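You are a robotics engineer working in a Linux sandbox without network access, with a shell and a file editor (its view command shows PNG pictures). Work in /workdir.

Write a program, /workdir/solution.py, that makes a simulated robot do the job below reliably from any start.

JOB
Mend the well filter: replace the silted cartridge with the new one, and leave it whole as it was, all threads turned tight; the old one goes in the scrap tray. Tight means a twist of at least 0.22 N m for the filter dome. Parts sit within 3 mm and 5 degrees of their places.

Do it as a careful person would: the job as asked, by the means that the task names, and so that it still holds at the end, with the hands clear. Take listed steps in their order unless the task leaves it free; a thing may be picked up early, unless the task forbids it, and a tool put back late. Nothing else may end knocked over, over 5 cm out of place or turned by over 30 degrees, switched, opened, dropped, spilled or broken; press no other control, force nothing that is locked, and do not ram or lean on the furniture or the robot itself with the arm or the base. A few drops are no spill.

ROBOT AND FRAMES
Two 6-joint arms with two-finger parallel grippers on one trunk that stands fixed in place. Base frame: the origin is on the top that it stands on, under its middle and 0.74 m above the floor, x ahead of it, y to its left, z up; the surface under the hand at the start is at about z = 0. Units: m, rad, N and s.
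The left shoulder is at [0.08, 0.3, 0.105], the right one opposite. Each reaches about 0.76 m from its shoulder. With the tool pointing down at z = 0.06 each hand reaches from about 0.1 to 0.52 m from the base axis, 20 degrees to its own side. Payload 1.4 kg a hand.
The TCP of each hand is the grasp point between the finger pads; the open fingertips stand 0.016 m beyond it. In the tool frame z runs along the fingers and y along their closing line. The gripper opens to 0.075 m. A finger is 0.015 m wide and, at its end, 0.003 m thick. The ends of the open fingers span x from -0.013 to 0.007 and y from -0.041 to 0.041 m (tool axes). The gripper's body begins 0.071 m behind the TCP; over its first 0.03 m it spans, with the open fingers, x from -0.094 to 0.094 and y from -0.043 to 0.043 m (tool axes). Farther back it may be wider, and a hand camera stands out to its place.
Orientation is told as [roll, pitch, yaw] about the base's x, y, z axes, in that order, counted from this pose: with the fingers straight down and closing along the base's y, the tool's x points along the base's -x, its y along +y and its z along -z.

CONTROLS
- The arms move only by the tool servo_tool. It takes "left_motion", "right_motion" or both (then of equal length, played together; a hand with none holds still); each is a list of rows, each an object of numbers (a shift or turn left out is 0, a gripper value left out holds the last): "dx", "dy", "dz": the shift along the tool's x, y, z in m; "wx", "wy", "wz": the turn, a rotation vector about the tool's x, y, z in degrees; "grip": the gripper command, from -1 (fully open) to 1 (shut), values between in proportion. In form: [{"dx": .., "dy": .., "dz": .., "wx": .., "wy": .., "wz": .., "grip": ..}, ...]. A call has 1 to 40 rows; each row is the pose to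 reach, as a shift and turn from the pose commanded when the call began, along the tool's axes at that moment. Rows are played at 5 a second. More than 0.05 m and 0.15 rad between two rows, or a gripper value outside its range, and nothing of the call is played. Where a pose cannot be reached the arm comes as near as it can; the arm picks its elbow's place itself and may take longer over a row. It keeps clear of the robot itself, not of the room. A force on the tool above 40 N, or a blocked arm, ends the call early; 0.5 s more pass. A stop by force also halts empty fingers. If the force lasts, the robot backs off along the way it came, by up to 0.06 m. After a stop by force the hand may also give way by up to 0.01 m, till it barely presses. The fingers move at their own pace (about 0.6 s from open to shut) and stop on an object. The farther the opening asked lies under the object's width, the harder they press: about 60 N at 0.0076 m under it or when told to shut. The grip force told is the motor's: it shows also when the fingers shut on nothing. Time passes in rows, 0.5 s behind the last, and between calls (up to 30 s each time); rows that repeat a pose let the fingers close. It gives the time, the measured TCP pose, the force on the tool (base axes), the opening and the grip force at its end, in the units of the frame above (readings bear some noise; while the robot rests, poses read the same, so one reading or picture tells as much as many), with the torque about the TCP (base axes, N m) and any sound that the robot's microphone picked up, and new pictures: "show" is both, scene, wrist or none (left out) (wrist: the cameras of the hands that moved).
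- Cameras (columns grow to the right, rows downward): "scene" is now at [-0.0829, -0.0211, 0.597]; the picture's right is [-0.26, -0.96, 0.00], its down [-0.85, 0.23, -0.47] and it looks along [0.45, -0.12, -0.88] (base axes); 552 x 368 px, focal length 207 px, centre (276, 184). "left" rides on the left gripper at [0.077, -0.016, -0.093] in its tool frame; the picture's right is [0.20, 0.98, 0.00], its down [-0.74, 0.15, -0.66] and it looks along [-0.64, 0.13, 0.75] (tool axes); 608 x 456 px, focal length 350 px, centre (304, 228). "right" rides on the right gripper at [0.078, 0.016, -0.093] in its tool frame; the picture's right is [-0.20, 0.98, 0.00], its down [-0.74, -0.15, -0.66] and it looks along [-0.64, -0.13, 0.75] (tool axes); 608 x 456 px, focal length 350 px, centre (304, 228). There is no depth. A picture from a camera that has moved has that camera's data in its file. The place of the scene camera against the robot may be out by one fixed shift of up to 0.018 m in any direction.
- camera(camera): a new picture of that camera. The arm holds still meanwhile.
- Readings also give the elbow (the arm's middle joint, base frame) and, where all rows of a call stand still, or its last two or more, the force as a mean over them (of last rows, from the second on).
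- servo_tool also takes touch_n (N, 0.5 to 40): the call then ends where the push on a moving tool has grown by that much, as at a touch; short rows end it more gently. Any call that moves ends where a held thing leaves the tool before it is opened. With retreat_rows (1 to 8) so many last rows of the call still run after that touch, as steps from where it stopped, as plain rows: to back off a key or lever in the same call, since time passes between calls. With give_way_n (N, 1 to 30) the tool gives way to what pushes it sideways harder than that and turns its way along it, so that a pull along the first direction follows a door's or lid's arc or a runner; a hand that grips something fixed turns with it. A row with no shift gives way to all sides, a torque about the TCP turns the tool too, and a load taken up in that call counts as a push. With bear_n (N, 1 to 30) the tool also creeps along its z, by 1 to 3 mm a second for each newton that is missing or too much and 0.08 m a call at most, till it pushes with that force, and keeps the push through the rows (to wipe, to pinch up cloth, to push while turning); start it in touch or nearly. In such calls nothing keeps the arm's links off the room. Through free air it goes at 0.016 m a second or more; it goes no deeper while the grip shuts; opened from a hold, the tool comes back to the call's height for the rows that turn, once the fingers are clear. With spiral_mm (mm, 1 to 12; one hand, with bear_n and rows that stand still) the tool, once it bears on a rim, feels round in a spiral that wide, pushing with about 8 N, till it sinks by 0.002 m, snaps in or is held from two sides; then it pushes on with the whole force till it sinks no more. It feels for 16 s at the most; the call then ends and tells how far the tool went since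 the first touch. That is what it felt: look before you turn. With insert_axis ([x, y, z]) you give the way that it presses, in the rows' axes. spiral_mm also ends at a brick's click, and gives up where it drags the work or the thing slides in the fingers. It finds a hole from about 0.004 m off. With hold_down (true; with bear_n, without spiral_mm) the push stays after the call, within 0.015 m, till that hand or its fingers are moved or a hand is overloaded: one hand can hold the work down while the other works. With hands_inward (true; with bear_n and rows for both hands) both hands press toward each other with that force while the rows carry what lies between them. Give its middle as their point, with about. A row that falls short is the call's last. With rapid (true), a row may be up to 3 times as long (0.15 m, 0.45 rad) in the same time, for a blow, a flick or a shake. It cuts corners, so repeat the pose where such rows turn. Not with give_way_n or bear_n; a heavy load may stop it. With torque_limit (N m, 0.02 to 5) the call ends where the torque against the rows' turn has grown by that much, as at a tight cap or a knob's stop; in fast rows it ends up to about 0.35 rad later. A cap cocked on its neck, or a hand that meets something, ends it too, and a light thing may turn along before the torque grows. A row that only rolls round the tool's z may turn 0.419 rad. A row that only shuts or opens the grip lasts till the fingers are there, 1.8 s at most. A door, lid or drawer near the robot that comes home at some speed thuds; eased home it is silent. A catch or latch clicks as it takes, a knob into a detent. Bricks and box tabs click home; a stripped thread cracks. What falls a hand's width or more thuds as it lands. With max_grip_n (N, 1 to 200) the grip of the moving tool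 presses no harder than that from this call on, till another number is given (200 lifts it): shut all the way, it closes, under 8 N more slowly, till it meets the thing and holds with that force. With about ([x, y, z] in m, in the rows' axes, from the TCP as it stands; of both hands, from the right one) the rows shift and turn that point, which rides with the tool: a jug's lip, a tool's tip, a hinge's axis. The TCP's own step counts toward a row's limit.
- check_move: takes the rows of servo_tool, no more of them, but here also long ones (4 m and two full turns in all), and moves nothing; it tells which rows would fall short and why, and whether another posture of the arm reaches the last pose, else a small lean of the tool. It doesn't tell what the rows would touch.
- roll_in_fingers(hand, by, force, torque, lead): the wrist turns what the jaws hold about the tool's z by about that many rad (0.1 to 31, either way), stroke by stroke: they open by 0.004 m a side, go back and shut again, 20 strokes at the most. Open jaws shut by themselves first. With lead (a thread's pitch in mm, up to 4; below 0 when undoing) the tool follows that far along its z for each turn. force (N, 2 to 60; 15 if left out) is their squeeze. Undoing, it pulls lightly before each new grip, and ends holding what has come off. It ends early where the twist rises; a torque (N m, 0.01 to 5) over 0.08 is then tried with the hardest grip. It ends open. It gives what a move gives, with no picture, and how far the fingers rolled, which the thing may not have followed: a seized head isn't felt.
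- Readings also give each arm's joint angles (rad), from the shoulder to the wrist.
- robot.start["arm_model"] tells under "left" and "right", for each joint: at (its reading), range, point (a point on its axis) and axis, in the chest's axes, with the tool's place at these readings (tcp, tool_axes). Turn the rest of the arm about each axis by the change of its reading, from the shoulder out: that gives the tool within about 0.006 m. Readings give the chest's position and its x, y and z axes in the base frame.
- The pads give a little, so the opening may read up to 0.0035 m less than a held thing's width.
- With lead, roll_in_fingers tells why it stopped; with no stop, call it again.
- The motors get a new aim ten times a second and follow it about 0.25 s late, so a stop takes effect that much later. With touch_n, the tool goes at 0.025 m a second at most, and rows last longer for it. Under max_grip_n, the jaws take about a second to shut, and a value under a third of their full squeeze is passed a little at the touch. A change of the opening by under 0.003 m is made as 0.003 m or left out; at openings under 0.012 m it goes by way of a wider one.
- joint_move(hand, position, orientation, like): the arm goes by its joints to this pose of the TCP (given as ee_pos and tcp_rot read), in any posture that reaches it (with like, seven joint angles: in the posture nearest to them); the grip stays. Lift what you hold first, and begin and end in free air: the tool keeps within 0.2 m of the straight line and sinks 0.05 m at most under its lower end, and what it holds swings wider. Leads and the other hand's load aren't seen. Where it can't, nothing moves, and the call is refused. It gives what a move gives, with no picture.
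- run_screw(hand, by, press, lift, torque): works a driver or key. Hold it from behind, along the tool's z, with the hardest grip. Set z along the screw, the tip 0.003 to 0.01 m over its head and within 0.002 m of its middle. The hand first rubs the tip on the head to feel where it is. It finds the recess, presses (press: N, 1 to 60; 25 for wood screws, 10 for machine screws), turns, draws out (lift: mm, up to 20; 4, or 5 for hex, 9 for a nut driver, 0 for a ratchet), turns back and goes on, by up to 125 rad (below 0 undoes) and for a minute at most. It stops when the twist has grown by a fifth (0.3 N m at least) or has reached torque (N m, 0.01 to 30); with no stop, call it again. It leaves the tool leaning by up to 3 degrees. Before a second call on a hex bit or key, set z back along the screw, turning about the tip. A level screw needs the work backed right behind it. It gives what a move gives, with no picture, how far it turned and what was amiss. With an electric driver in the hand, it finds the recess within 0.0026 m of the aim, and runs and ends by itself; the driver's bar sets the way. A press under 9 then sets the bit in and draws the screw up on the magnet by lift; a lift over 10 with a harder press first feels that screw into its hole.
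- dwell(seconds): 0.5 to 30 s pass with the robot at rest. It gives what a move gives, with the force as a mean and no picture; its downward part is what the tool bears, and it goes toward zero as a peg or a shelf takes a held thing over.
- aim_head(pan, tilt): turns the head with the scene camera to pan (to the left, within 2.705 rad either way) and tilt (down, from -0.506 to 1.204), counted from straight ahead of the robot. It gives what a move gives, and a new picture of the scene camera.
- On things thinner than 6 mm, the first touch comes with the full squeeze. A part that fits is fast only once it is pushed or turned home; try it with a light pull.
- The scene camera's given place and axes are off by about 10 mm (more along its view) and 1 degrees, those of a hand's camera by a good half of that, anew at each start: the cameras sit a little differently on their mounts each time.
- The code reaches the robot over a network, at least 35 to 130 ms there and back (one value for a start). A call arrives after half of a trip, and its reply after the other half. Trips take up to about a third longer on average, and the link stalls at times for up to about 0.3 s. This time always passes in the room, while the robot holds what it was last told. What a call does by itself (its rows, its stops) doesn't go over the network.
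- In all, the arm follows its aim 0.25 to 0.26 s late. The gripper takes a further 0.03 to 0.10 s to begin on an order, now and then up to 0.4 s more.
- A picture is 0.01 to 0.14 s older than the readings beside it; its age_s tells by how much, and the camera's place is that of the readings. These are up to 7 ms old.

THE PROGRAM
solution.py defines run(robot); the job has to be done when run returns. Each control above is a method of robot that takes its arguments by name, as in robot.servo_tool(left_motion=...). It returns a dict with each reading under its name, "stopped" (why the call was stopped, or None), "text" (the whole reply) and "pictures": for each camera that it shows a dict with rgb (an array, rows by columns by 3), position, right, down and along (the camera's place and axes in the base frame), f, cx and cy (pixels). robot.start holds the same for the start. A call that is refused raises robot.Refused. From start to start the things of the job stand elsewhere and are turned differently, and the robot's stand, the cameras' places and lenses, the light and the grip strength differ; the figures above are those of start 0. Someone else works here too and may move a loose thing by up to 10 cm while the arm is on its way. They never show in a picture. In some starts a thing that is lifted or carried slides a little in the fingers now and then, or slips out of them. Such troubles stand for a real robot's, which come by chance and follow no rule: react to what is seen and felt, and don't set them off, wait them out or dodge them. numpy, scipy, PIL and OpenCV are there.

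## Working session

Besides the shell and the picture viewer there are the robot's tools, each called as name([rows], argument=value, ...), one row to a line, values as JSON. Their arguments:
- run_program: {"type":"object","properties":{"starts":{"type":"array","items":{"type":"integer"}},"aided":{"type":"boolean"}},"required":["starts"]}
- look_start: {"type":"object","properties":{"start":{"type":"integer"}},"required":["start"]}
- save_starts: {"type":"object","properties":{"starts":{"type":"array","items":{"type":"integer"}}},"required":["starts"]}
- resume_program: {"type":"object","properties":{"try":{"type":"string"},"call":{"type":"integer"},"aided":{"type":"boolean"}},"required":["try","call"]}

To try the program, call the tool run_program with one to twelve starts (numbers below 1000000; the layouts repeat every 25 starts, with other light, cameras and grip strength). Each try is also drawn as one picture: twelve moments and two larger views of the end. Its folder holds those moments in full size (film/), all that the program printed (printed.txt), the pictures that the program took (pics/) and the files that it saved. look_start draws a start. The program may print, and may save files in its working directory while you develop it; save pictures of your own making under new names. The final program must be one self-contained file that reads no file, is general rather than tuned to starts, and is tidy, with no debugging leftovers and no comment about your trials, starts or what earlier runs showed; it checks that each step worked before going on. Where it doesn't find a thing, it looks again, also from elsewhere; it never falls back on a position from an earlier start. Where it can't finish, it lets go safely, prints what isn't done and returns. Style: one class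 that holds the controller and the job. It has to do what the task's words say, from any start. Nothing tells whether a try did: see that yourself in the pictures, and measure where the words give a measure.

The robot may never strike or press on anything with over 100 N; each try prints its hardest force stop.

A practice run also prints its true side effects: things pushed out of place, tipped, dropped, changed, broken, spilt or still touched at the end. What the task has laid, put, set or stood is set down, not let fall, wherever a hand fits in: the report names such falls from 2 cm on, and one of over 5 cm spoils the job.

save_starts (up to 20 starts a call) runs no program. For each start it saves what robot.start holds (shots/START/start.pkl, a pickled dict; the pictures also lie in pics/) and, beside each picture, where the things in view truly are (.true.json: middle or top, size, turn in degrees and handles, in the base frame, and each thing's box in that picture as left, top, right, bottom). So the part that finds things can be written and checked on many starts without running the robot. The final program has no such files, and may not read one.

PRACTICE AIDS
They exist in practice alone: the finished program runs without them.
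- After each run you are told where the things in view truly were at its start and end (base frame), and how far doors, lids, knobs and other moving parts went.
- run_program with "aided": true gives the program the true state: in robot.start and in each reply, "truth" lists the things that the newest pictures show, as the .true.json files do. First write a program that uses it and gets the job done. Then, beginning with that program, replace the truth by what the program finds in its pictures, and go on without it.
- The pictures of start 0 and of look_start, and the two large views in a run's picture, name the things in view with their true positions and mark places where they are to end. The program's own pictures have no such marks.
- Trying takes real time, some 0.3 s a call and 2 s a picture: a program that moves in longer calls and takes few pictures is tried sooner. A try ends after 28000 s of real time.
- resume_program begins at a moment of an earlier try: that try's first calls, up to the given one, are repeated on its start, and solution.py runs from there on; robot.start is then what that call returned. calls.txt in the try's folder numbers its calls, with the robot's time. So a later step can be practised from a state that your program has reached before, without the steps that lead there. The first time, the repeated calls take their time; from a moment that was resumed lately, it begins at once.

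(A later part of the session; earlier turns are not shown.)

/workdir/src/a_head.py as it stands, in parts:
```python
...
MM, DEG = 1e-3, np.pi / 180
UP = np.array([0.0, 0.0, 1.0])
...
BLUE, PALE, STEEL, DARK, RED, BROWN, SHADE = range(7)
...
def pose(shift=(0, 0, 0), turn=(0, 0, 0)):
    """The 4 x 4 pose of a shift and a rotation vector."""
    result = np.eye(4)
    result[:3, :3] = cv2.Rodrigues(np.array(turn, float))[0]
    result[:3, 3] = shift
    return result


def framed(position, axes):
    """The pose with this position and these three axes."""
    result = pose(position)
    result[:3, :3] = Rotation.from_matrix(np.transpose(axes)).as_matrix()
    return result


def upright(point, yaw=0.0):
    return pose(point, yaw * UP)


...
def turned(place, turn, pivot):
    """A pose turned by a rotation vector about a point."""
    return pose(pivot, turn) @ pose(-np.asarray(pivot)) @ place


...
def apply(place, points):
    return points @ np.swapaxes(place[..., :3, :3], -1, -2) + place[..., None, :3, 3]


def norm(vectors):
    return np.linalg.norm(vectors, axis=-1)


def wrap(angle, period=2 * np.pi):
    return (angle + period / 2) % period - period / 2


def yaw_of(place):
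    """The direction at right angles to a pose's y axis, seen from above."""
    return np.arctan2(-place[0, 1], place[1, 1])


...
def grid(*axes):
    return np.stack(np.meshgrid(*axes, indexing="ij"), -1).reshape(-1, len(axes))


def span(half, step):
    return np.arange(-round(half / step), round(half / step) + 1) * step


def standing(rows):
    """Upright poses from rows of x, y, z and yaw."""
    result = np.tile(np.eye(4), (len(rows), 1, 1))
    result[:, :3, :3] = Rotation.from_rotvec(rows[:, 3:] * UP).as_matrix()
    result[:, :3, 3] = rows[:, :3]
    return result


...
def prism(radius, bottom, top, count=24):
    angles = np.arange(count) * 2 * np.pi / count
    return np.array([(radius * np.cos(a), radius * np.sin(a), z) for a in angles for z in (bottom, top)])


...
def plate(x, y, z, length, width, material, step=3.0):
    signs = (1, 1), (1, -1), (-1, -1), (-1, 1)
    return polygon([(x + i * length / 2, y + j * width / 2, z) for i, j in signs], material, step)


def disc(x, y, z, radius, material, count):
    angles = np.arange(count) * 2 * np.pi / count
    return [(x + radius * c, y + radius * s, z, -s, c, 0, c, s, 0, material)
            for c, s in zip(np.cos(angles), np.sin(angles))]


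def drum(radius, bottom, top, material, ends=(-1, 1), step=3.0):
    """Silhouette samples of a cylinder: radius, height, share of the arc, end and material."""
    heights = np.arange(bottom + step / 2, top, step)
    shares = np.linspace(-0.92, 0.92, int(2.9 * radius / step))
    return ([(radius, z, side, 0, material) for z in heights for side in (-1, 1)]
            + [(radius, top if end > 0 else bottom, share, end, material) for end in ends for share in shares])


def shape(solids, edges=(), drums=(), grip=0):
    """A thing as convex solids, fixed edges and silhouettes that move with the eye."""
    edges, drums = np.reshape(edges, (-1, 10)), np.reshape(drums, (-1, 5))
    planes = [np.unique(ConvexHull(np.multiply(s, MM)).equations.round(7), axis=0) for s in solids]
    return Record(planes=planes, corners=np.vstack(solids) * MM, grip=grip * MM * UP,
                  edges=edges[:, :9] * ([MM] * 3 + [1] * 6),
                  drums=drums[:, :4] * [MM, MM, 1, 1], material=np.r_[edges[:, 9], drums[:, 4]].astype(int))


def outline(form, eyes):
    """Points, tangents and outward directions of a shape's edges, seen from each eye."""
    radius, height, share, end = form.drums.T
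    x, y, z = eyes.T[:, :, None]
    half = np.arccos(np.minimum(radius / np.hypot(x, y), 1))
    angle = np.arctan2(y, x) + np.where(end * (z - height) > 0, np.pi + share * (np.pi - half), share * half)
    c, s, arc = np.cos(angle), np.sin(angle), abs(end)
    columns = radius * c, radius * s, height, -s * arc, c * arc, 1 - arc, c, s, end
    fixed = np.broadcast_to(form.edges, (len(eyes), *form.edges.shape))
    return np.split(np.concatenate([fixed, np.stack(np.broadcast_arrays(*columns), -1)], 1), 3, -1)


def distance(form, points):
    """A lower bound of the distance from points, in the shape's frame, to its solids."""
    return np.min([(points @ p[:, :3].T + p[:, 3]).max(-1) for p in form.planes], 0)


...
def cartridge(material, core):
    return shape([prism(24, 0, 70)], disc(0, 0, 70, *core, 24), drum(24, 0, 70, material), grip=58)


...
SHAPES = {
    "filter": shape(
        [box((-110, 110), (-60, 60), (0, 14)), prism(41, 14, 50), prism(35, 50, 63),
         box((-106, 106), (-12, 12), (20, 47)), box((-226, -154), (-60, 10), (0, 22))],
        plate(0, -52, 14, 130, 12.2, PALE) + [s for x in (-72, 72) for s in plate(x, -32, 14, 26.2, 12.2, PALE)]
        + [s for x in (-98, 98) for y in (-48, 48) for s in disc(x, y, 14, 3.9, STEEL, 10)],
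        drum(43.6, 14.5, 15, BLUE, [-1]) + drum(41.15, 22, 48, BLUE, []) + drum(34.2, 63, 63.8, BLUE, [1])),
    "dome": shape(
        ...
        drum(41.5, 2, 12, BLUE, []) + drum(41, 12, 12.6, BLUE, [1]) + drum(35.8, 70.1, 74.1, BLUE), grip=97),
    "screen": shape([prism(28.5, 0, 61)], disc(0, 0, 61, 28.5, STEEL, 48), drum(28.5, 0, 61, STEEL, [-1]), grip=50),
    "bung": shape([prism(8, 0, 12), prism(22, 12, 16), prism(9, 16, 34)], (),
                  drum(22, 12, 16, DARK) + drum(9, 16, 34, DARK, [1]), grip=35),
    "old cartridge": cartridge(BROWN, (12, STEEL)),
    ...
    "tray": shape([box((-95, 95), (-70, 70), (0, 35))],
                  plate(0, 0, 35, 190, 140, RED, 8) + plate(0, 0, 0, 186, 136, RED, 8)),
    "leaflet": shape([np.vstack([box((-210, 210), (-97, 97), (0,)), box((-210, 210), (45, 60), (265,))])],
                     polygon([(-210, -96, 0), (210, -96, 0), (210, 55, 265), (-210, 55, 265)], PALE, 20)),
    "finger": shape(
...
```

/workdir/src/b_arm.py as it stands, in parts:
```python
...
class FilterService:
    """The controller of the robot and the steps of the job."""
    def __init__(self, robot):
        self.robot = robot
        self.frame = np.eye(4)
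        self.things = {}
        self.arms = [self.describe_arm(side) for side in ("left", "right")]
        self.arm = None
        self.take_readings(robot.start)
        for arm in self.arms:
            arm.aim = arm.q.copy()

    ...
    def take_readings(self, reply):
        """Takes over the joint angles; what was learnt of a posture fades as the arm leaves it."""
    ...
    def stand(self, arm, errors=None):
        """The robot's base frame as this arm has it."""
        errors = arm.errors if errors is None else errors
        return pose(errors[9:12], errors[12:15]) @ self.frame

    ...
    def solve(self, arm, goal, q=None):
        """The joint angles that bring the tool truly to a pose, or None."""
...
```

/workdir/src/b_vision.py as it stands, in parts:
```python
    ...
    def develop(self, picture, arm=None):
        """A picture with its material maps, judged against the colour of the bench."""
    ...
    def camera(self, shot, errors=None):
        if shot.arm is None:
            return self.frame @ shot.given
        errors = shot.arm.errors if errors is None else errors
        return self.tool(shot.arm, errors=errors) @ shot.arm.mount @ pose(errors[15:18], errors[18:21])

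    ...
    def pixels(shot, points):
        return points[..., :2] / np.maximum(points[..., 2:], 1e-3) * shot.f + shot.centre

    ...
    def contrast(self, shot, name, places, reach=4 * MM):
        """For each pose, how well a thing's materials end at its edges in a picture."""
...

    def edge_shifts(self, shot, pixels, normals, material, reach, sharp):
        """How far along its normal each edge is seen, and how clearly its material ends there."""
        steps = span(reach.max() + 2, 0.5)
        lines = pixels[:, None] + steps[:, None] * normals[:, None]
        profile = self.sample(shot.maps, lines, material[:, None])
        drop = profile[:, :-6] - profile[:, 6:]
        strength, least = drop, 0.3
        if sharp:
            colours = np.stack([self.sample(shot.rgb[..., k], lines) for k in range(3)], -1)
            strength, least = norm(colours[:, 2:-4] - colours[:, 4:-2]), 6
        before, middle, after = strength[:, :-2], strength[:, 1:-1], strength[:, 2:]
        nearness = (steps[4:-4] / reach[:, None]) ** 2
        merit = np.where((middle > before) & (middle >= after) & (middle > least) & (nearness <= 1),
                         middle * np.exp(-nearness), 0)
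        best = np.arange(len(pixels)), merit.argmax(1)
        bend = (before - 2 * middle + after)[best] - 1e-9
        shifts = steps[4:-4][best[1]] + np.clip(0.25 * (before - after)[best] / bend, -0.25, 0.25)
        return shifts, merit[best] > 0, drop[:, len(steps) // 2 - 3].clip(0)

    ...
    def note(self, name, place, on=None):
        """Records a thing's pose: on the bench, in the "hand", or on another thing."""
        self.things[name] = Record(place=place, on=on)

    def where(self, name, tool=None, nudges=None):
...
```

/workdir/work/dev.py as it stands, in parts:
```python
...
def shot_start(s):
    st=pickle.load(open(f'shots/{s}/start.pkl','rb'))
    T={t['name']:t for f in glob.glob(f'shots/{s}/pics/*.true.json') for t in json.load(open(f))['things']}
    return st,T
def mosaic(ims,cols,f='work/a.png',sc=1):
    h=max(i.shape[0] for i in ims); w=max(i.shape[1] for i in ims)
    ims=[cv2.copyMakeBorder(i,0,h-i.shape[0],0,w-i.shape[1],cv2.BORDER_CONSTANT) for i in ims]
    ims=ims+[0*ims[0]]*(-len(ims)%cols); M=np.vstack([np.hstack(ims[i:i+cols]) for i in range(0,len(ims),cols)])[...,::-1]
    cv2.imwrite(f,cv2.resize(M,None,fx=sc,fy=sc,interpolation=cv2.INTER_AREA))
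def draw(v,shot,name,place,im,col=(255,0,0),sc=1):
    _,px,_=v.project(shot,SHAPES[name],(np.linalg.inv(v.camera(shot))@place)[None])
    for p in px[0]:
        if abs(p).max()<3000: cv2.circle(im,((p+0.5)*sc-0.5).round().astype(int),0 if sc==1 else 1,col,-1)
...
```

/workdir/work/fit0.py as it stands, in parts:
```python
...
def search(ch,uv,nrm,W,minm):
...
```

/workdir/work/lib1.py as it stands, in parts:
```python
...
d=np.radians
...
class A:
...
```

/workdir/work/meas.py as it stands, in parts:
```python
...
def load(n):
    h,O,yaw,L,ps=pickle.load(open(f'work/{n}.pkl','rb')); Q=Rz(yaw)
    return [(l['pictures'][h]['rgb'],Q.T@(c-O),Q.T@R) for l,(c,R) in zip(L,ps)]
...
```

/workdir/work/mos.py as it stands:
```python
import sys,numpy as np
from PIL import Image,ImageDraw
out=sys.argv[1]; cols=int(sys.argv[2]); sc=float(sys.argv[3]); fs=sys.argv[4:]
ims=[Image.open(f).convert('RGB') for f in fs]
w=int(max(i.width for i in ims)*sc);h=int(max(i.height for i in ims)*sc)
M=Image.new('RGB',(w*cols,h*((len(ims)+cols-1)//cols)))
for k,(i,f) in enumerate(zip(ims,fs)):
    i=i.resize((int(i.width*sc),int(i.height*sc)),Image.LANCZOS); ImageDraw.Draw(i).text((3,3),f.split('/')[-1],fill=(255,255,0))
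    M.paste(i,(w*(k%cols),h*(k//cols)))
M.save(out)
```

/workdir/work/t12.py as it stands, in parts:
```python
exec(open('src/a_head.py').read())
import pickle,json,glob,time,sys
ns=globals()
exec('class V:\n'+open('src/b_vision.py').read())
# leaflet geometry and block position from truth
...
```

```bash
cd /workdir; cat > work/t21.py <<'E'
exec(open('work/dev.py').read())
for s in range(25):
    st,T=shot_start(s); d=T['filter dome']; P=np.linalg.inv(upright(np.r_[d['centre'][:2],0],d['yaw']*DEG))
    f=lambda n:(apply(P,np.array([T[n]['centre']]))[0][:2].round(2).tolist(),int(wrap((T[n]['yaw']-d['yaw'])*DEG)/DEG)) if n in T else None
    print(s,d['centre'][:2],int(d['yaw']),'leaf',f('leaflet'),'tray',f('scrap tray'),'new',f('new cartridge'),st['head pan, tilt'],[ (n[:9],f(n)[0]) for n in T if n not in('filter dome','leaflet','scrap tray','new cartridge','wire screen','sealing bung','silted cartridge')])
E
python work/t21.py; python work/mos.py work/a.png 4 0.8 shots/{1,2,3,4,7,10,14,15,16,21,22,23}/pics/*scene.png
```

```text
Traceback (most recent call last):
  File "/workdir/work/t21.py", line 5, in <module>
    print(s,d['centre'][:2],int(d['yaw']),'leaf',f('leaflet'),'tray',f('scrap tray'),'new',f('new cartridge'),st['head pan, tilt'],[ (n[:9],f(n)[0]) for n in T if n not in('filter dome','leaflet','scrap tray','new cartridge','wire screen','sealing bung','silted cartridge')])
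                                                                                                                                            ~^^^
  File "/workdir/work/t21.py", line 4, in <lambda>
    f=lambda n:(apply(P,np.array([T[n]['centre']]))[0][:2].round(2).tolist(),int(wrap((T[n]['yaw']-d['yaw'])*DEG)/DEG)) if n in T else None
                                  ~~~~^^^^^^^^^^
KeyError: 'centre'
```

View /workdir/work/a.png

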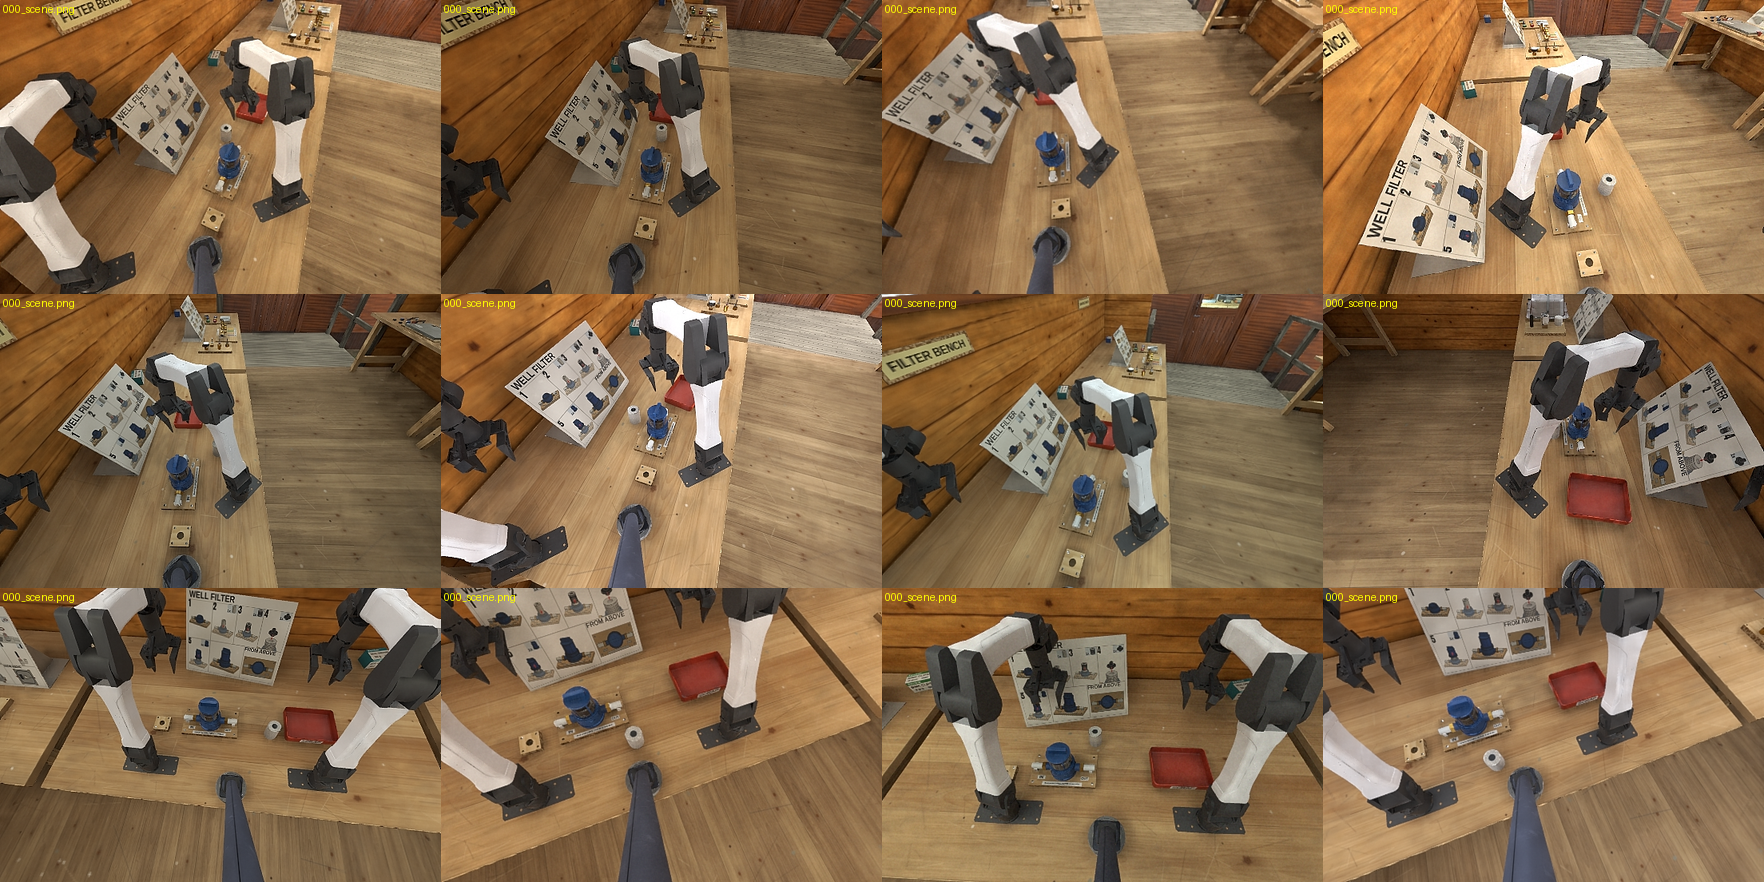

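```bash
cd /workdir; sed -i "s/if n in T else None/if n in T and 'centre' in T[n] else [None]/" work/t21.py; python work/t21.py | cut -c1-210
```

```text
0 [0.25, 0.1] -90 leaf ([0.08, 0.32], -15) tray ([0.39, 0.02], 0) new ([0.19, -0.18], -80) [-0.269, 1.082] [('scrap', None), ('seal grea', [0.74, 0.42])]
1 [0.247, -0.177] -45 leaf ([0.1, 0.31], 8) tray ([0.39, 0.02], 0) new ([0.15, 0.08], 84) [-0.347, 0.918] []
2 [0.212, -0.212] -45 leaf ([0.13, 0.23], 6) tray ([0.39, 0.02], 0) new ([0.2, 0.0], 131) [-0.599, 0.915] [('scrap', None)]
3 [0.212, -0.212] -45 leaf ([0.23, 0.29], -11) tray ([0.39, 0.02], 0) new [None] [-0.92, 1.028] [('scrap', None)]
4 [0.212, 0.212] 45 leaf [None] tray ([0.39, 0.02], 0) new ([0.02, -0.15], 31) [0.672, 0.813] [('scrap', None)]
5 [0.247, -0.177] -45 leaf ([0.05, 0.32], -15) tray ([0.39, 0.02], 0) new ([0.2, 0.02], -158) [-0.506, 0.995] [('scrap', None)]
6 [0.247, -0.177] -45 leaf ([0.04, 0.3], 4) tray ([0.39, 0.02], 0) new ([0.23, 0.09], 165) [-0.314, 0.846] []
7 [0.247, -0.177] -45 leaf ([0.24, 0.28], 0) tray ([0.39, 0.02], 0) new ([0.15, -0.14], 80) [-0.764, 0.845] [('scrap', None)]
8 [0.247, -0.177] -45 leaf ([0.06, 0.32], -4) tray ([0.39, 0.02], 0) new ([0.2, 0.0], 139) [-0.595, 0.826] []
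9 [0.247, -0.177] -45 leaf ([0.13, 0.28], -13) tray ([0.39, 0.02], 0) new ([0.2, 0.08], 108) [-0.581, 0.864] []
10 [0.283, -0.212] -44 leaf ([0.05, 0.34], 0) tray ([0.26, -0.06], -9) new ([0.03, 0.11], -94) [-0.471, 1.011] [('scrap', None)]
11 [0.247, -0.177] -45 leaf ([0.09, 0.33], 2) tray ([0.39, 0.02], 0) new ([0.18, -0.03], -160) [-0.798, 0.752] []
12 [0.247, -0.177] -45 leaf ([0.25, 0.25], -13) tray ([0.39, 0.02], 0) new ([0.22, 0.01], 160) [-0.648, 0.932] [('scrap', None)]
13 [0.283, -0.212] -41 leaf ([0.07, 0.21], -9) tray ([0.39, -0.01], -4) new ([0.19, 0.01], -155) [-0.846, 0.843] []
14 [0.247, -0.177] -45 leaf ([0.19, 0.28], 8) tray ([0.39, 0.02], 0) new ([0.13, -0.14], 90) [-0.524, 0.759] []
15 [0.389, 0.318] -135 leaf ([0.08, 0.34], -13) tray ([0.28, 0.03], -99) new ([0.0, -0.1], 175) [0.757, 0.911] [('scrap', None)]
16 [0.25, 0.1] -90 leaf ([0.07, 0.35], -9) tray ([0.39, 0.02], 0) new ([0.24, -0.03], -157) [0.096, 1.133] [('scrap', None), ('seal grea', [0.74, 0.42])]
17 [0.212, -0.212] -45 leaf ([0.2, 0.31], -11) tray ([0.39, 0.02], 0) new ([0.21, 0.0], -100) [-0.833, 0.723] [('scrap', None)]
18 [0.247, -0.177] -45 leaf ([0.06, 0.34], 8) tray ([0.39, 0.02], 0) new ([0.2, 0.15], 68) [-0.503, 0.714] []
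19 [0.247, -0.177] -45 leaf ([0.13, 0.29], -2) tray ([0.39, 0.02], 0) new ([0.17, 0.01], 107) [-0.405, 0.813] []
20 [0.247, -0.177] -45 leaf ([0.04, 0.35], 0) tray ([0.39, 0.02], 0) new ([0.16, 0.03], 175) [-0.271, 0.974] []
21 [0.25, 0.1] -90 leaf ([0.02, 0.29], 4) tray ([0.39, 0.02], 0) new ([0.11, -0.13], 135) [-0.342, 1.194] [('scrap', None), ('seal grea', [0.74, 0.42])]
22 [0.2, 0.15] -90 leaf ([0.0, 0.32], 11) tray ([0.39, 0.02], 0) new ([0.1, 0.12], -132) [0.04, 0.949] [('scrap', None), ('seal grea', [0.74, 0.42])]
23 [0.25, 0.1] -90 leaf ([0.16, 0.32], -6) tray ([0.39, 0.02], 0) new ([0.04, -0.15], -67) [-0.346, 1.183] [('scrap', None), ('seal grea', [0.74, 0.42])]
24 [0.25, 0.1] -90 leaf ([0.02, 0.32], -13) tray ([0.39, 0.02], 0) new ([0.04, -0.15], -20) [-0.295, 1.201] [('scrap', None), ('seal grea', [0.74, 0.42])]
```

```bash
cd /workdir; python - <<'E'
s=open('src/b_arm.py').read()
s=s.replace("        self.frame = np.eye(4)\n","        self.pivot = np.zeros(3)\n")
s=s.replace('''        """The robot's base frame as this arm has it."""
        errors = arm.errors if errors is None else errors
        return pose(errors[9:12], errors[12:15]) @ self.frame''','''        """Where this arm's base frame truly lies, with the filter taken as fixed."""
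        errors = arm.errors if errors is None else errors
        return turned(pose(errors[9:12]), errors[12:15], self.pivot)''')
open('src/b_arm.py','w').write(s)
s=open('src/b_vision.py').read()
s=s.replace("return self.frame @ shot.given","return shot.given")
s=s.replace('''    def edge_shifts(self''','''    def search(self, shot, name, centre, extent):
        """The best upright pose of a thing round a point, from coarse to fine, and its score."""
        form = SHAPES[name]
        step, turn = form.stride, form.stride / form.radius
        yaws = np.arange(0, form.period, turn) if form.period else [0]
        rows = grid(span(extent, step), span(extent, step), [0], yaws) + np.r_[centre, 0]
        rows = rows[self.plausible(shot, name, rows[:, :3])]
        if not len(rows):
            return None, 0
        offsets = grid([-1, 0, 1], [-1, 0, 1], [0], [-1, 0, 1] if form.period else [0])
        for keep in (30, 12, 6, 1):
            scores = self.contrast(shot, name, standing(rows), max(step, 4 * MM))
            best = rows[np.argsort(-scores)[:keep]]
            step, turn = step / 2, turn / 2
            rows = np.unique((best[:, None] + offsets * [step, step, 0, turn]).reshape(-1, 4).round(6), axis=0)
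        return standing(best)[0], scores.max()

    def plausible(self, shot, name, points):
        """Which of the points are in the picture, within the arms' range and not taken by another thing."""
        seen = apply(np.linalg.inv(self.camera(shot)), points + SHAPES[name].corners.mean(0))
        free = (seen[:, 2] > 0.04) & (abs(self.pixels(shot, seen) - shot.centre) < shot.centre).all(1)
        free &= np.min([norm(points - arm.points[0]) for arm in self.arms], 0) < 0.9
        if points[0, 2] < 0.01:
            for other in {"filter", "leaflet"} & set(self.things) - {name}:
                free &= distance(SHAPES[other], apply(np.linalg.inv(self.where(other)), points)) > 5 * MM
        return free

    def edge_shifts(self''')
open('src/b_vision.py','w').write(s)
s=open('src/a_head.py').read()
a=s.index('def shape('); b=s.index('def outline(')
s=s[:a]+'''def shape(solids, edges=(), drums=(), grip=0, stride=8, period=0):
    """A thing as convex solids, fixed edges and silhouettes that move with the eye.

    grip is the height at which it is held, stride the step of a search for it, and
    period the turn in degrees after which it looks the same, 0 for a round thing.
    """
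    edges, drums, corners = np.reshape(edges, (-1, 10)), np.reshape(drums, (-1, 5)), np.vstack(solids) * MM
    planes = [np.unique(ConvexHull(np.multiply(s, MM)).equations.round(7), axis=0) for s in solids]
    return Record(planes=planes, corners=corners, radius=norm(corners[:, :2]).max(), height=corners[:, 2].max(),
                  grip=grip * MM * UP, stride=stride * MM, period=period * DEG,
                  edges=edges[:, :9] * ([MM] * 3 + [1] * 6), drums=drums[:, :4] * [MM, MM, 1, 1],
                  material=np.r_[edges[:, 9], drums[:, 4]].astype(int))


'''+s[b:]
s=s.replace('''    return shape([prism(24, 0, 70)], disc(0, 0, 70, *core, 24), drum(24, 0, 70, material), grip=58)''','''    return shape([prism(24, 0, 68.8)], disc(0, 0, 68.7, *core, 24), drum(23.9, 1, 67.8, material), grip=58)''')
s=s.replace('''drum(41.15, 22, 48, BLUE, []) + drum(34.2, 63, 63.8, BLUE, [1])),''','''drum(41.1, 22, 49.7, BLUE, [1]) + drum(34.1, 63, 63.5, BLUE, [1]),
        stride=10, period=360),''')
s=s.replace('''    "screen": shape([prism(28.5, 0, 61)], disc(0, 0, 61, 28.5, STEEL, 48), drum(28.5, 0, 61, STEEL, [-1]), grip=50),
    "bung": shape([prism(8, 0, 12), prism(22, 12, 16), prism(9, 16, 34)], (),
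                  drum(22, 12, 16, DARK) + drum(9, 16, 34, DARK, [1]), grip=35),''','''    "screen": shape([prism(28.2, 0, 60)], disc(0, 0, 59.8, 28.2, STEEL, 48), drum(27.9, 0, 60, SHADE, [-1]), grip=50),
    "bung": shape([prism(8, 0, 12), prism(22, 12, 16), prism(9, 16, 32)], (),
                  drum(21.75, 11.4, 16.1, DARK) + drum(9.1, 16, 31.3, DARK, [1]), grip=35, stride=6),''')
s=s.replace('''plate(0, 0, 0, 186, 136, RED, 8)),''','''plate(0, 0, 0, 186, 136, RED, 8), stride=22, period=180),''')
s=s.replace('''(-210, 55, 265)], PALE, 20)),''','''(-210, 55, 265)], PALE, 30),
                     stride=35, period=360),''')
open('src/a_head.py','w').write(s)
E
cat > work/t22.py <<'E'
exec(open('work/dev.py').read())
ims=[]
for s in range(25):
    st,T=shot_start(s); v=FilterService(Record(start=st)); shot=v.develop(st['pictures']['scene']); im=st['pictures']['scene']['rgb'].copy(); out=[]
    for n,tn,z in (('dome','filter dome',0.053),('filter','filter dome',0),('leaflet','leaflet',0),('tray','scrap tray',0),('new cartridge','new cartridge',0)):
        t0=time.time()
        P,sc=v.search(shot,n,[0.3,0,z],0.8) if n!='filter' else v.search(shot,n,v.where('dome')[:3,3]*[1,1,0],0.01)
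        e=f"{norm(P[:2,3]-T[tn]['centre'][:2])*1e3:.0f}" if tn in T and 'centre' in T[tn] else '?'
        if SHAPES[n].period and e!='?': e+=f"/{wrap(yaw_of(P)-T[tn]['yaw']*DEG,SHAPES[n].period)/DEG:.0f}"
        out.append(f"{n[:4]} {sc:.2f} {e} {time.time()-t0:.1f}s"); v.note(n,P); draw(v,shot,n,P,im,(0,255,0))
    print(s,' | '.join(out)); ims.append(im)
mosaic([ims[i] for i in (0,2,3,4,7,10,14,15,22)],3)
E
python work/t22.py
```

```text
0 dome 0.45 26 1.6s | filt 0.54 21/-1 0.2s | leaf 0.55 30/-3 0.8s | tray 0.44 36/-2 2.5s | new  0.93 21 0.9s
1 dome 0.41 7 1.4s | filt 0.50 8/0 0.2s | leaf 0.54 9/3 0.7s | tray 0.32 31/-0 2.1s | new  0.78 4 0.7s
2 dome 0.43 2 1.3s | filt 0.54 6/-2 0.2s | leaf 0.43 12/1 0.7s | tray 0.13 23/27 1.9s | new  0.96 6 0.7s
3 dome 0.57 19 1.3s | filt 0.52 22/-0 0.2s | leaf 0.82 30/0 0.7s | tray 0.14 120/-84 2.0s | new  0.53 ? 0.7s
4 dome 0.51 13 1.1s | filt 0.42 14/-0 0.2s | leaf 0.73 ? 0.6s | tray 0.11 116/-12 1.7s | new  0.98 17 0.6s
5 dome 0.49 13 1.4s | filt 0.51 13/1 0.2s | leaf 0.77 16/0 0.7s | tray 0.29 43/-0 2.1s | new  0.81 17 0.7s
6 dome 0.61 12 1.1s | filt 0.59 13/1 0.2s | leaf 0.86 12/1 0.6s | tray 0.18 27/23 1.6s | new  0.82 15 0.6s
7 dome 0.38 21 1.1s | filt 0.49 23/0 0.2s | leaf 0.62 29/1 0.6s | tray 0.09 21/4 1.7s | new  0.35 420 0.6s
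8 dome 0.40 579 1.2s | filt 0.01 579/13 0.2s | leaf 0.50 28/-0 0.6s | tray 0.13 48/-32 1.7s | new  0.77 27 0.6s
9 dome 0.62 17 1.2s | filt 0.58 20/-1 0.2s | leaf 0.48 11/-2 0.6s | tray 0.16 19/3 1.7s | new  0.92 17 0.6s
10 dome 0.55 16 1.3s | filt 0.51 18/-2 0.2s | leaf 0.91 26/-2 0.6s | tray 0.24 27/20 2.0s | new  0.95 20 0.7s
11 dome 0.41 27 1.0s | filt 0.53 24/-0 0.2s | leaf 0.53 32/-2 0.5s | tray 0.11 52/-19 1.5s | new  0.86 29 0.5s
12 dome 0.62 11 1.0s | filt 0.58 12/-1 0.2s | leaf 0.97 11/0 0.5s | tray 0.12 24/-22 1.5s | new  0.82 16 0.5s
13 dome 0.57 14 1.0s | filt 0.53 17/-4 0.2s | leaf 0.80 14/-2 0.5s | tray 0.13 82/15 1.6s | new  0.96 16 0.6s
14 dome 0.51 24 1.2s | filt 0.58 22/1 0.2s | leaf 0.81 27/-0 0.6s | tray 0.27 53/4 1.7s | new  0.47 20 0.6s
15 dome 0.32 18 1.1s | filt 0.39 11/-1 0.2s | leaf 0.67 24/-1 0.6s | tray 0.53 21/-0 1.7s | new  0.51 496 0.6s
16 dome 0.50 27 1.6s | filt 0.53 24/0 0.2s | leaf 0.75 26/-2 0.8s | tray 0.45 29/-1 2.4s | new  0.95 22 0.9s
17 dome 0.55 5 1.0s | filt 0.58 6/0 0.2s | leaf 0.92 1/0 0.5s | tray 0.10 122/-75 1.5s | new  0.90 7 0.5s
18 dome 0.50 7 1.1s | filt 0.55 11/-0 0.2s | leaf 0.82 8/-0 0.6s | tray 0.29 26/25 1.7s | new  0.96 7 0.6s
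19 dome 0.66 16 1.1s | filt 0.64 18/-0 0.2s | leaf 0.74 23/-1 0.6s | tray 0.26 19/20 1.5s | new  0.87 21 0.5s
20 dome 0.44 23 1.4s | filt 0.50 19/0 0.2s | leaf 0.55 31/3 0.7s | tray 0.40 50/3 2.1s | new  0.73 24 0.7s
21 dome 0.61 10 1.1s | filt 0.58 9/1 0.2s | leaf 0.68 25/1 0.5s | tray 0.46 20/1 2.1s | new  0.99 8 0.7s
22 dome 0.64 7 1.5s | filt 0.56 7/-0 0.2s | leaf 0.87 17/1 0.8s | tray 0.48 9/-1 2.3s | new  0.95 10 0.8s
23 dome 0.55 11 1.3s | filt 0.58 9/1 0.2s | leaf 0.90 9/1 0.6s | tray 0.40 13/2 2.1s | new  0.99 7 0.7s
24 dome 0.50 22 1.2s | filt 0.55 15/-1 0.2s | leaf 0.74 21/-1 0.6s | tray 0.39 29/-2 2.1s | new  0.96 15 0.7s
```

View /workdir/work/a.png

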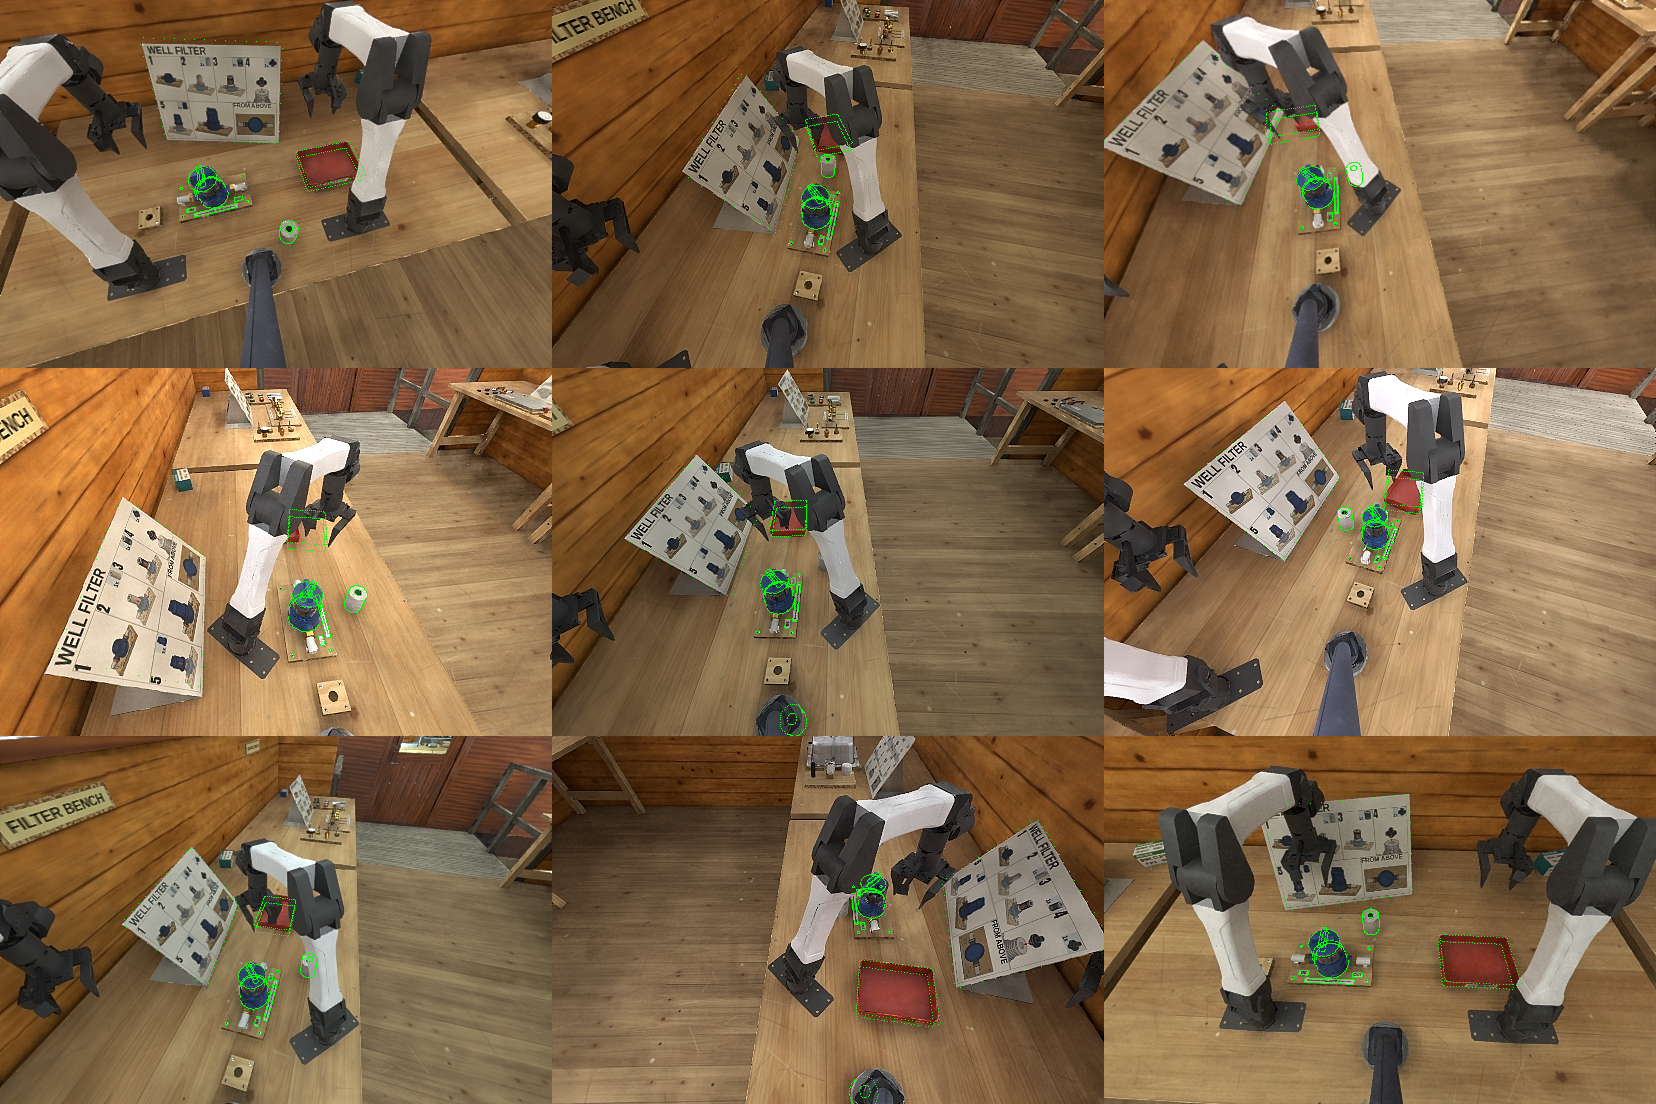

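```bash
cd /workdir; cat > work/t23.py <<'E'
exec(open('work/dev.py').read())
for n in ['005_start0','010_start1','010_start2','010_start4','010_start15','010_start22','010_start25','008_start0']:
    L=pickle.load(open(f'runs/{n}/log.pkl','rb')); s=int(n.split('start')[1]); st,_=shot_start(s%25); v=FilterService(Record(start=st))
    h='left' if s%25 in (0,4,15,22) else 'right'; a=v.arms[h=='right']; Q=[];A=[];S=[]
    for l in L:
        v.take_readings(l); p,R=l['cmd'][h]; Q.append(a.q); A.append(v.solve(a,framed(p,R.T))); S.append(l['stopped'])
    Q=np.array(Q);A=np.array(A); dQ=np.diff(Q,axis=0); lead=(A-Q)[1:]
    out=[]
    for j in range(6):
        m=abs(dQ[:,j])>0.01; X=np.c_[np.sign(dQ[m,j]),np.ones(m.sum())]; c=np.linalg.lstsq(X,lead[m,j],rcond=None)[0]
        out.append(f"{c[0]/DEG:.2f} {c[1]/DEG:+.2f} ({(lead[m,j]-X@c).std()/DEG:.2f})")
    print(n,len(L),' | '.join(out))
E
python work/t23.py; head -12 runs/012_start0/calls.txt | cut -c1-200
```

```text
005_start0 19 -0.03 +0.22 (0.30) | 0.09 -0.07 (0.19) | 0.20 +0.09 (0.20) | 0.53 -0.08 (0.24) | 0.33 +0.11 (0.06) | 0.80 +0.14 (0.15)
010_start1 16 0.17 -0.06 (0.19) | 0.08 +0.07 (0.18) | 0.20 -0.20 (0.19) | 0.51 +0.01 (0.14) | 0.42 -0.06 (0.13) | 0.65 +0.05 (0.42)
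010_start2 16 0.03 -0.06 (0.23) | 0.07 +0.01 (0.12) | 0.13 +0.01 (0.18) | 0.38 +0.17 (0.07) | 0.51 +0.01 (0.21) | 0.41 -0.06 (0.48)
010_start4 16 -0.01 -0.10 (0.22) | 0.06 +0.09 (0.18) | 0.15 -0.12 (0.24) | 0.74 +0.06 (0.10) | 0.49 +0.00 (0.11) | 0.58 -0.01 (0.34)
010_start15 16 0.16 -0.06 (0.08) | 0.25 +0.06 (0.19) | 0.17 -0.13 (0.25) | 0.60 +0.06 (0.19) | 0.20 -0.20 (0.08) | 0.72 -0.08 (0.15)
010_start22 16 0.11 -0.00 (0.26) | 0.00 +0.03 (0.18) | 0.11 -0.07 (0.23) | 0.58 +0.02 (0.09) | 0.61 +0.06 (0.17) | 0.70 -0.02 (0.52)
010_start25 16 0.07 +0.06 (0.11) | 0.15 -0.08 (0.17) | 0.22 +0.23 (0.32) | 0.56 -0.26 (0.23) | 0.40 +0.05 (0.06) | 0.61 +0.10 (0.39)
008_start0 22 0.09 +0.04 (0.17) | 0.17 -0.24 (0.24) | 0.24 +1.29 (1.01) | 0.80 -1.69 (1.03) | 0.09 +0.40 (0.09) | 0.62 -0.28 (0.12)
1 1.8 s servo_tool
2 5.2 s servo_tool
3 6.6 s servo_tool
4 8.2 s servo_tool
5 9.2 s servo_tool
6 11.0 s servo_tool
7 11.8 s servo_tool
8 12.6 s servo_tool
9 13.3 s servo_tool
10 14.1 s servo_tool
11 15.1 s servo_tool
12 16.7 s servo_tool
```

```bash
cd /workdir; sed -n '/^def run/,$p' runs/010_start4/solution.py; sed -n '/^def run/,$p' runs/012_start0/solution.py; python - <<'E'
import pickle,numpy as np
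st=pickle.load(open('shots/0/start.pkl','rb')); m=st['arm_model']['left']; print(np.round(m['range'],2).tolist(), np.round(m['point'],3).tolist())
E
```

```text
def run(robot):
    a=A(robot); T={t['name']:t for t in robot.start['truth']}
    c=np.array(T['filter dome']['centre'])*[1,1,0]; h='left' if c[1]>0 else 'right'
    a.note=lambda h,tag:a.log.append(dict(a.o)|{'tag':tag,'cmd':dict(a.cmd),'n':robot._n})
    try:
        p,R=a.pose(h); hd=head_of(h,p)
        a.move(h,np.r_[BASE[h]+0.29*np.array([np.cos(hd),np.sin(hd)]),0.21],Rh(hd,d(17)))
        h0=np.degrees(head_of(h,c))
        for az,dist,z,tilt in [(0,0.07,0.20,15),(0,0.03,0.22,15),(-35,0.08,0.19,10),(-70,0.07,0.19,5),(-85,0.05,0.18,5),(-40,0.04,0.22,10),(0,0.05,0.18,10),(35,0.08,0.19,10),(70,0.07,0.19,5),(85,0.05,0.18,5),(40,0.04,0.22,10),(0,0.06,0.18,25),(0,0.07,0.20,15)]:
            az+=h0
            p=c-dist*np.array([np.cos(d(az)),np.sin(d(az)),0]); p[2]=z
            hd=head_of(h,p)
            R=Rh(hd,d(tilt),hd-d(az))
            while a.k[h].margin(p,R,a.q(h))<0.04 and tilt<40: tilt+=2; R=Rh(hd,d(tilt),hd-d(az))
            if tilt<40: a.jmove(h,p,R,show='wrist')
            e=np.array(a.o[h+'_ee_pos'])-p
            if a.o['stopped'] or 'out of reach' in a.o['text']: print(a.o['text'])
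        p=p+[0,0,0.02]
        for g in [0,1]: a.move(h,grip=g,hold=2,show='wrist')
        o=robot.joint_move(hand=h,position=[float(x) for x in p],orientation=[float(x) for x in rpyof(R)])
        print(a.o['clock'],o['clock'],p.round(4),rpyof(R).round(3),o[h+'_ee_pos'],o[h+'_tcp_rot'],o['stopped'])
    finally: a.dump()
def run(robot):
    h='left'; a=mk(robot,h,['silted']); c=np.array([0.25,0.1,0]); R=Rh(d(-46),d(9.3))
    a.move(h,hold=0,show='wrist')
    for off in [[0.003,0],[0,0.005],[-0.007,0],[0.0,0.0]]:
        a.note=lambda *x:0
        def to(z,**kw): a.rel(a.pose(h)[0]+np.r_[c[:2]+off,z+0.035]-a.T('silted'),R,**kw)
        to(0.075,step=0.01); to(0.068); to(0.06); to(0.054);to(0.05)
        a.note=a.loud; a.note(h,''); print('off',off)
        a.rel(a.pose(h)[0]-[0,0,0.03],R,step=0.003,touch_n=6)
        if a.T('silted')[2]>0.066:
            a.move(h,hold=2,bear_n=8,spiral_mm=8,insert_axis=[float(x) for x in a.pose(h)[1].T@[0,0,-1]]); print(a.o['text'].split('\n')[0][:300], a.o['stopped'],a.o['clock']); a.cmd[h]=a.pose(h)
        a.rel(a.pose(h)[0]+[0,0,0.025],R,step=0.005)
[[-2.58, 3.02], [-1.54, 2.06], [0.0, 0.0], [0.03, 3.05], [-1.54, 1.54], [0.03, 3.11], [-2.06, 2.06]] [[0.06, 0.3, -0.041], [0.08, 0.3, 0.0], [0.08, 0.3, 0.0], [0.192, 0.3, 0.239], [0.442, 0.298, 0.27], [0.482, 0.298, 0.196], [0.443, 0.298, 0.161]]
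```

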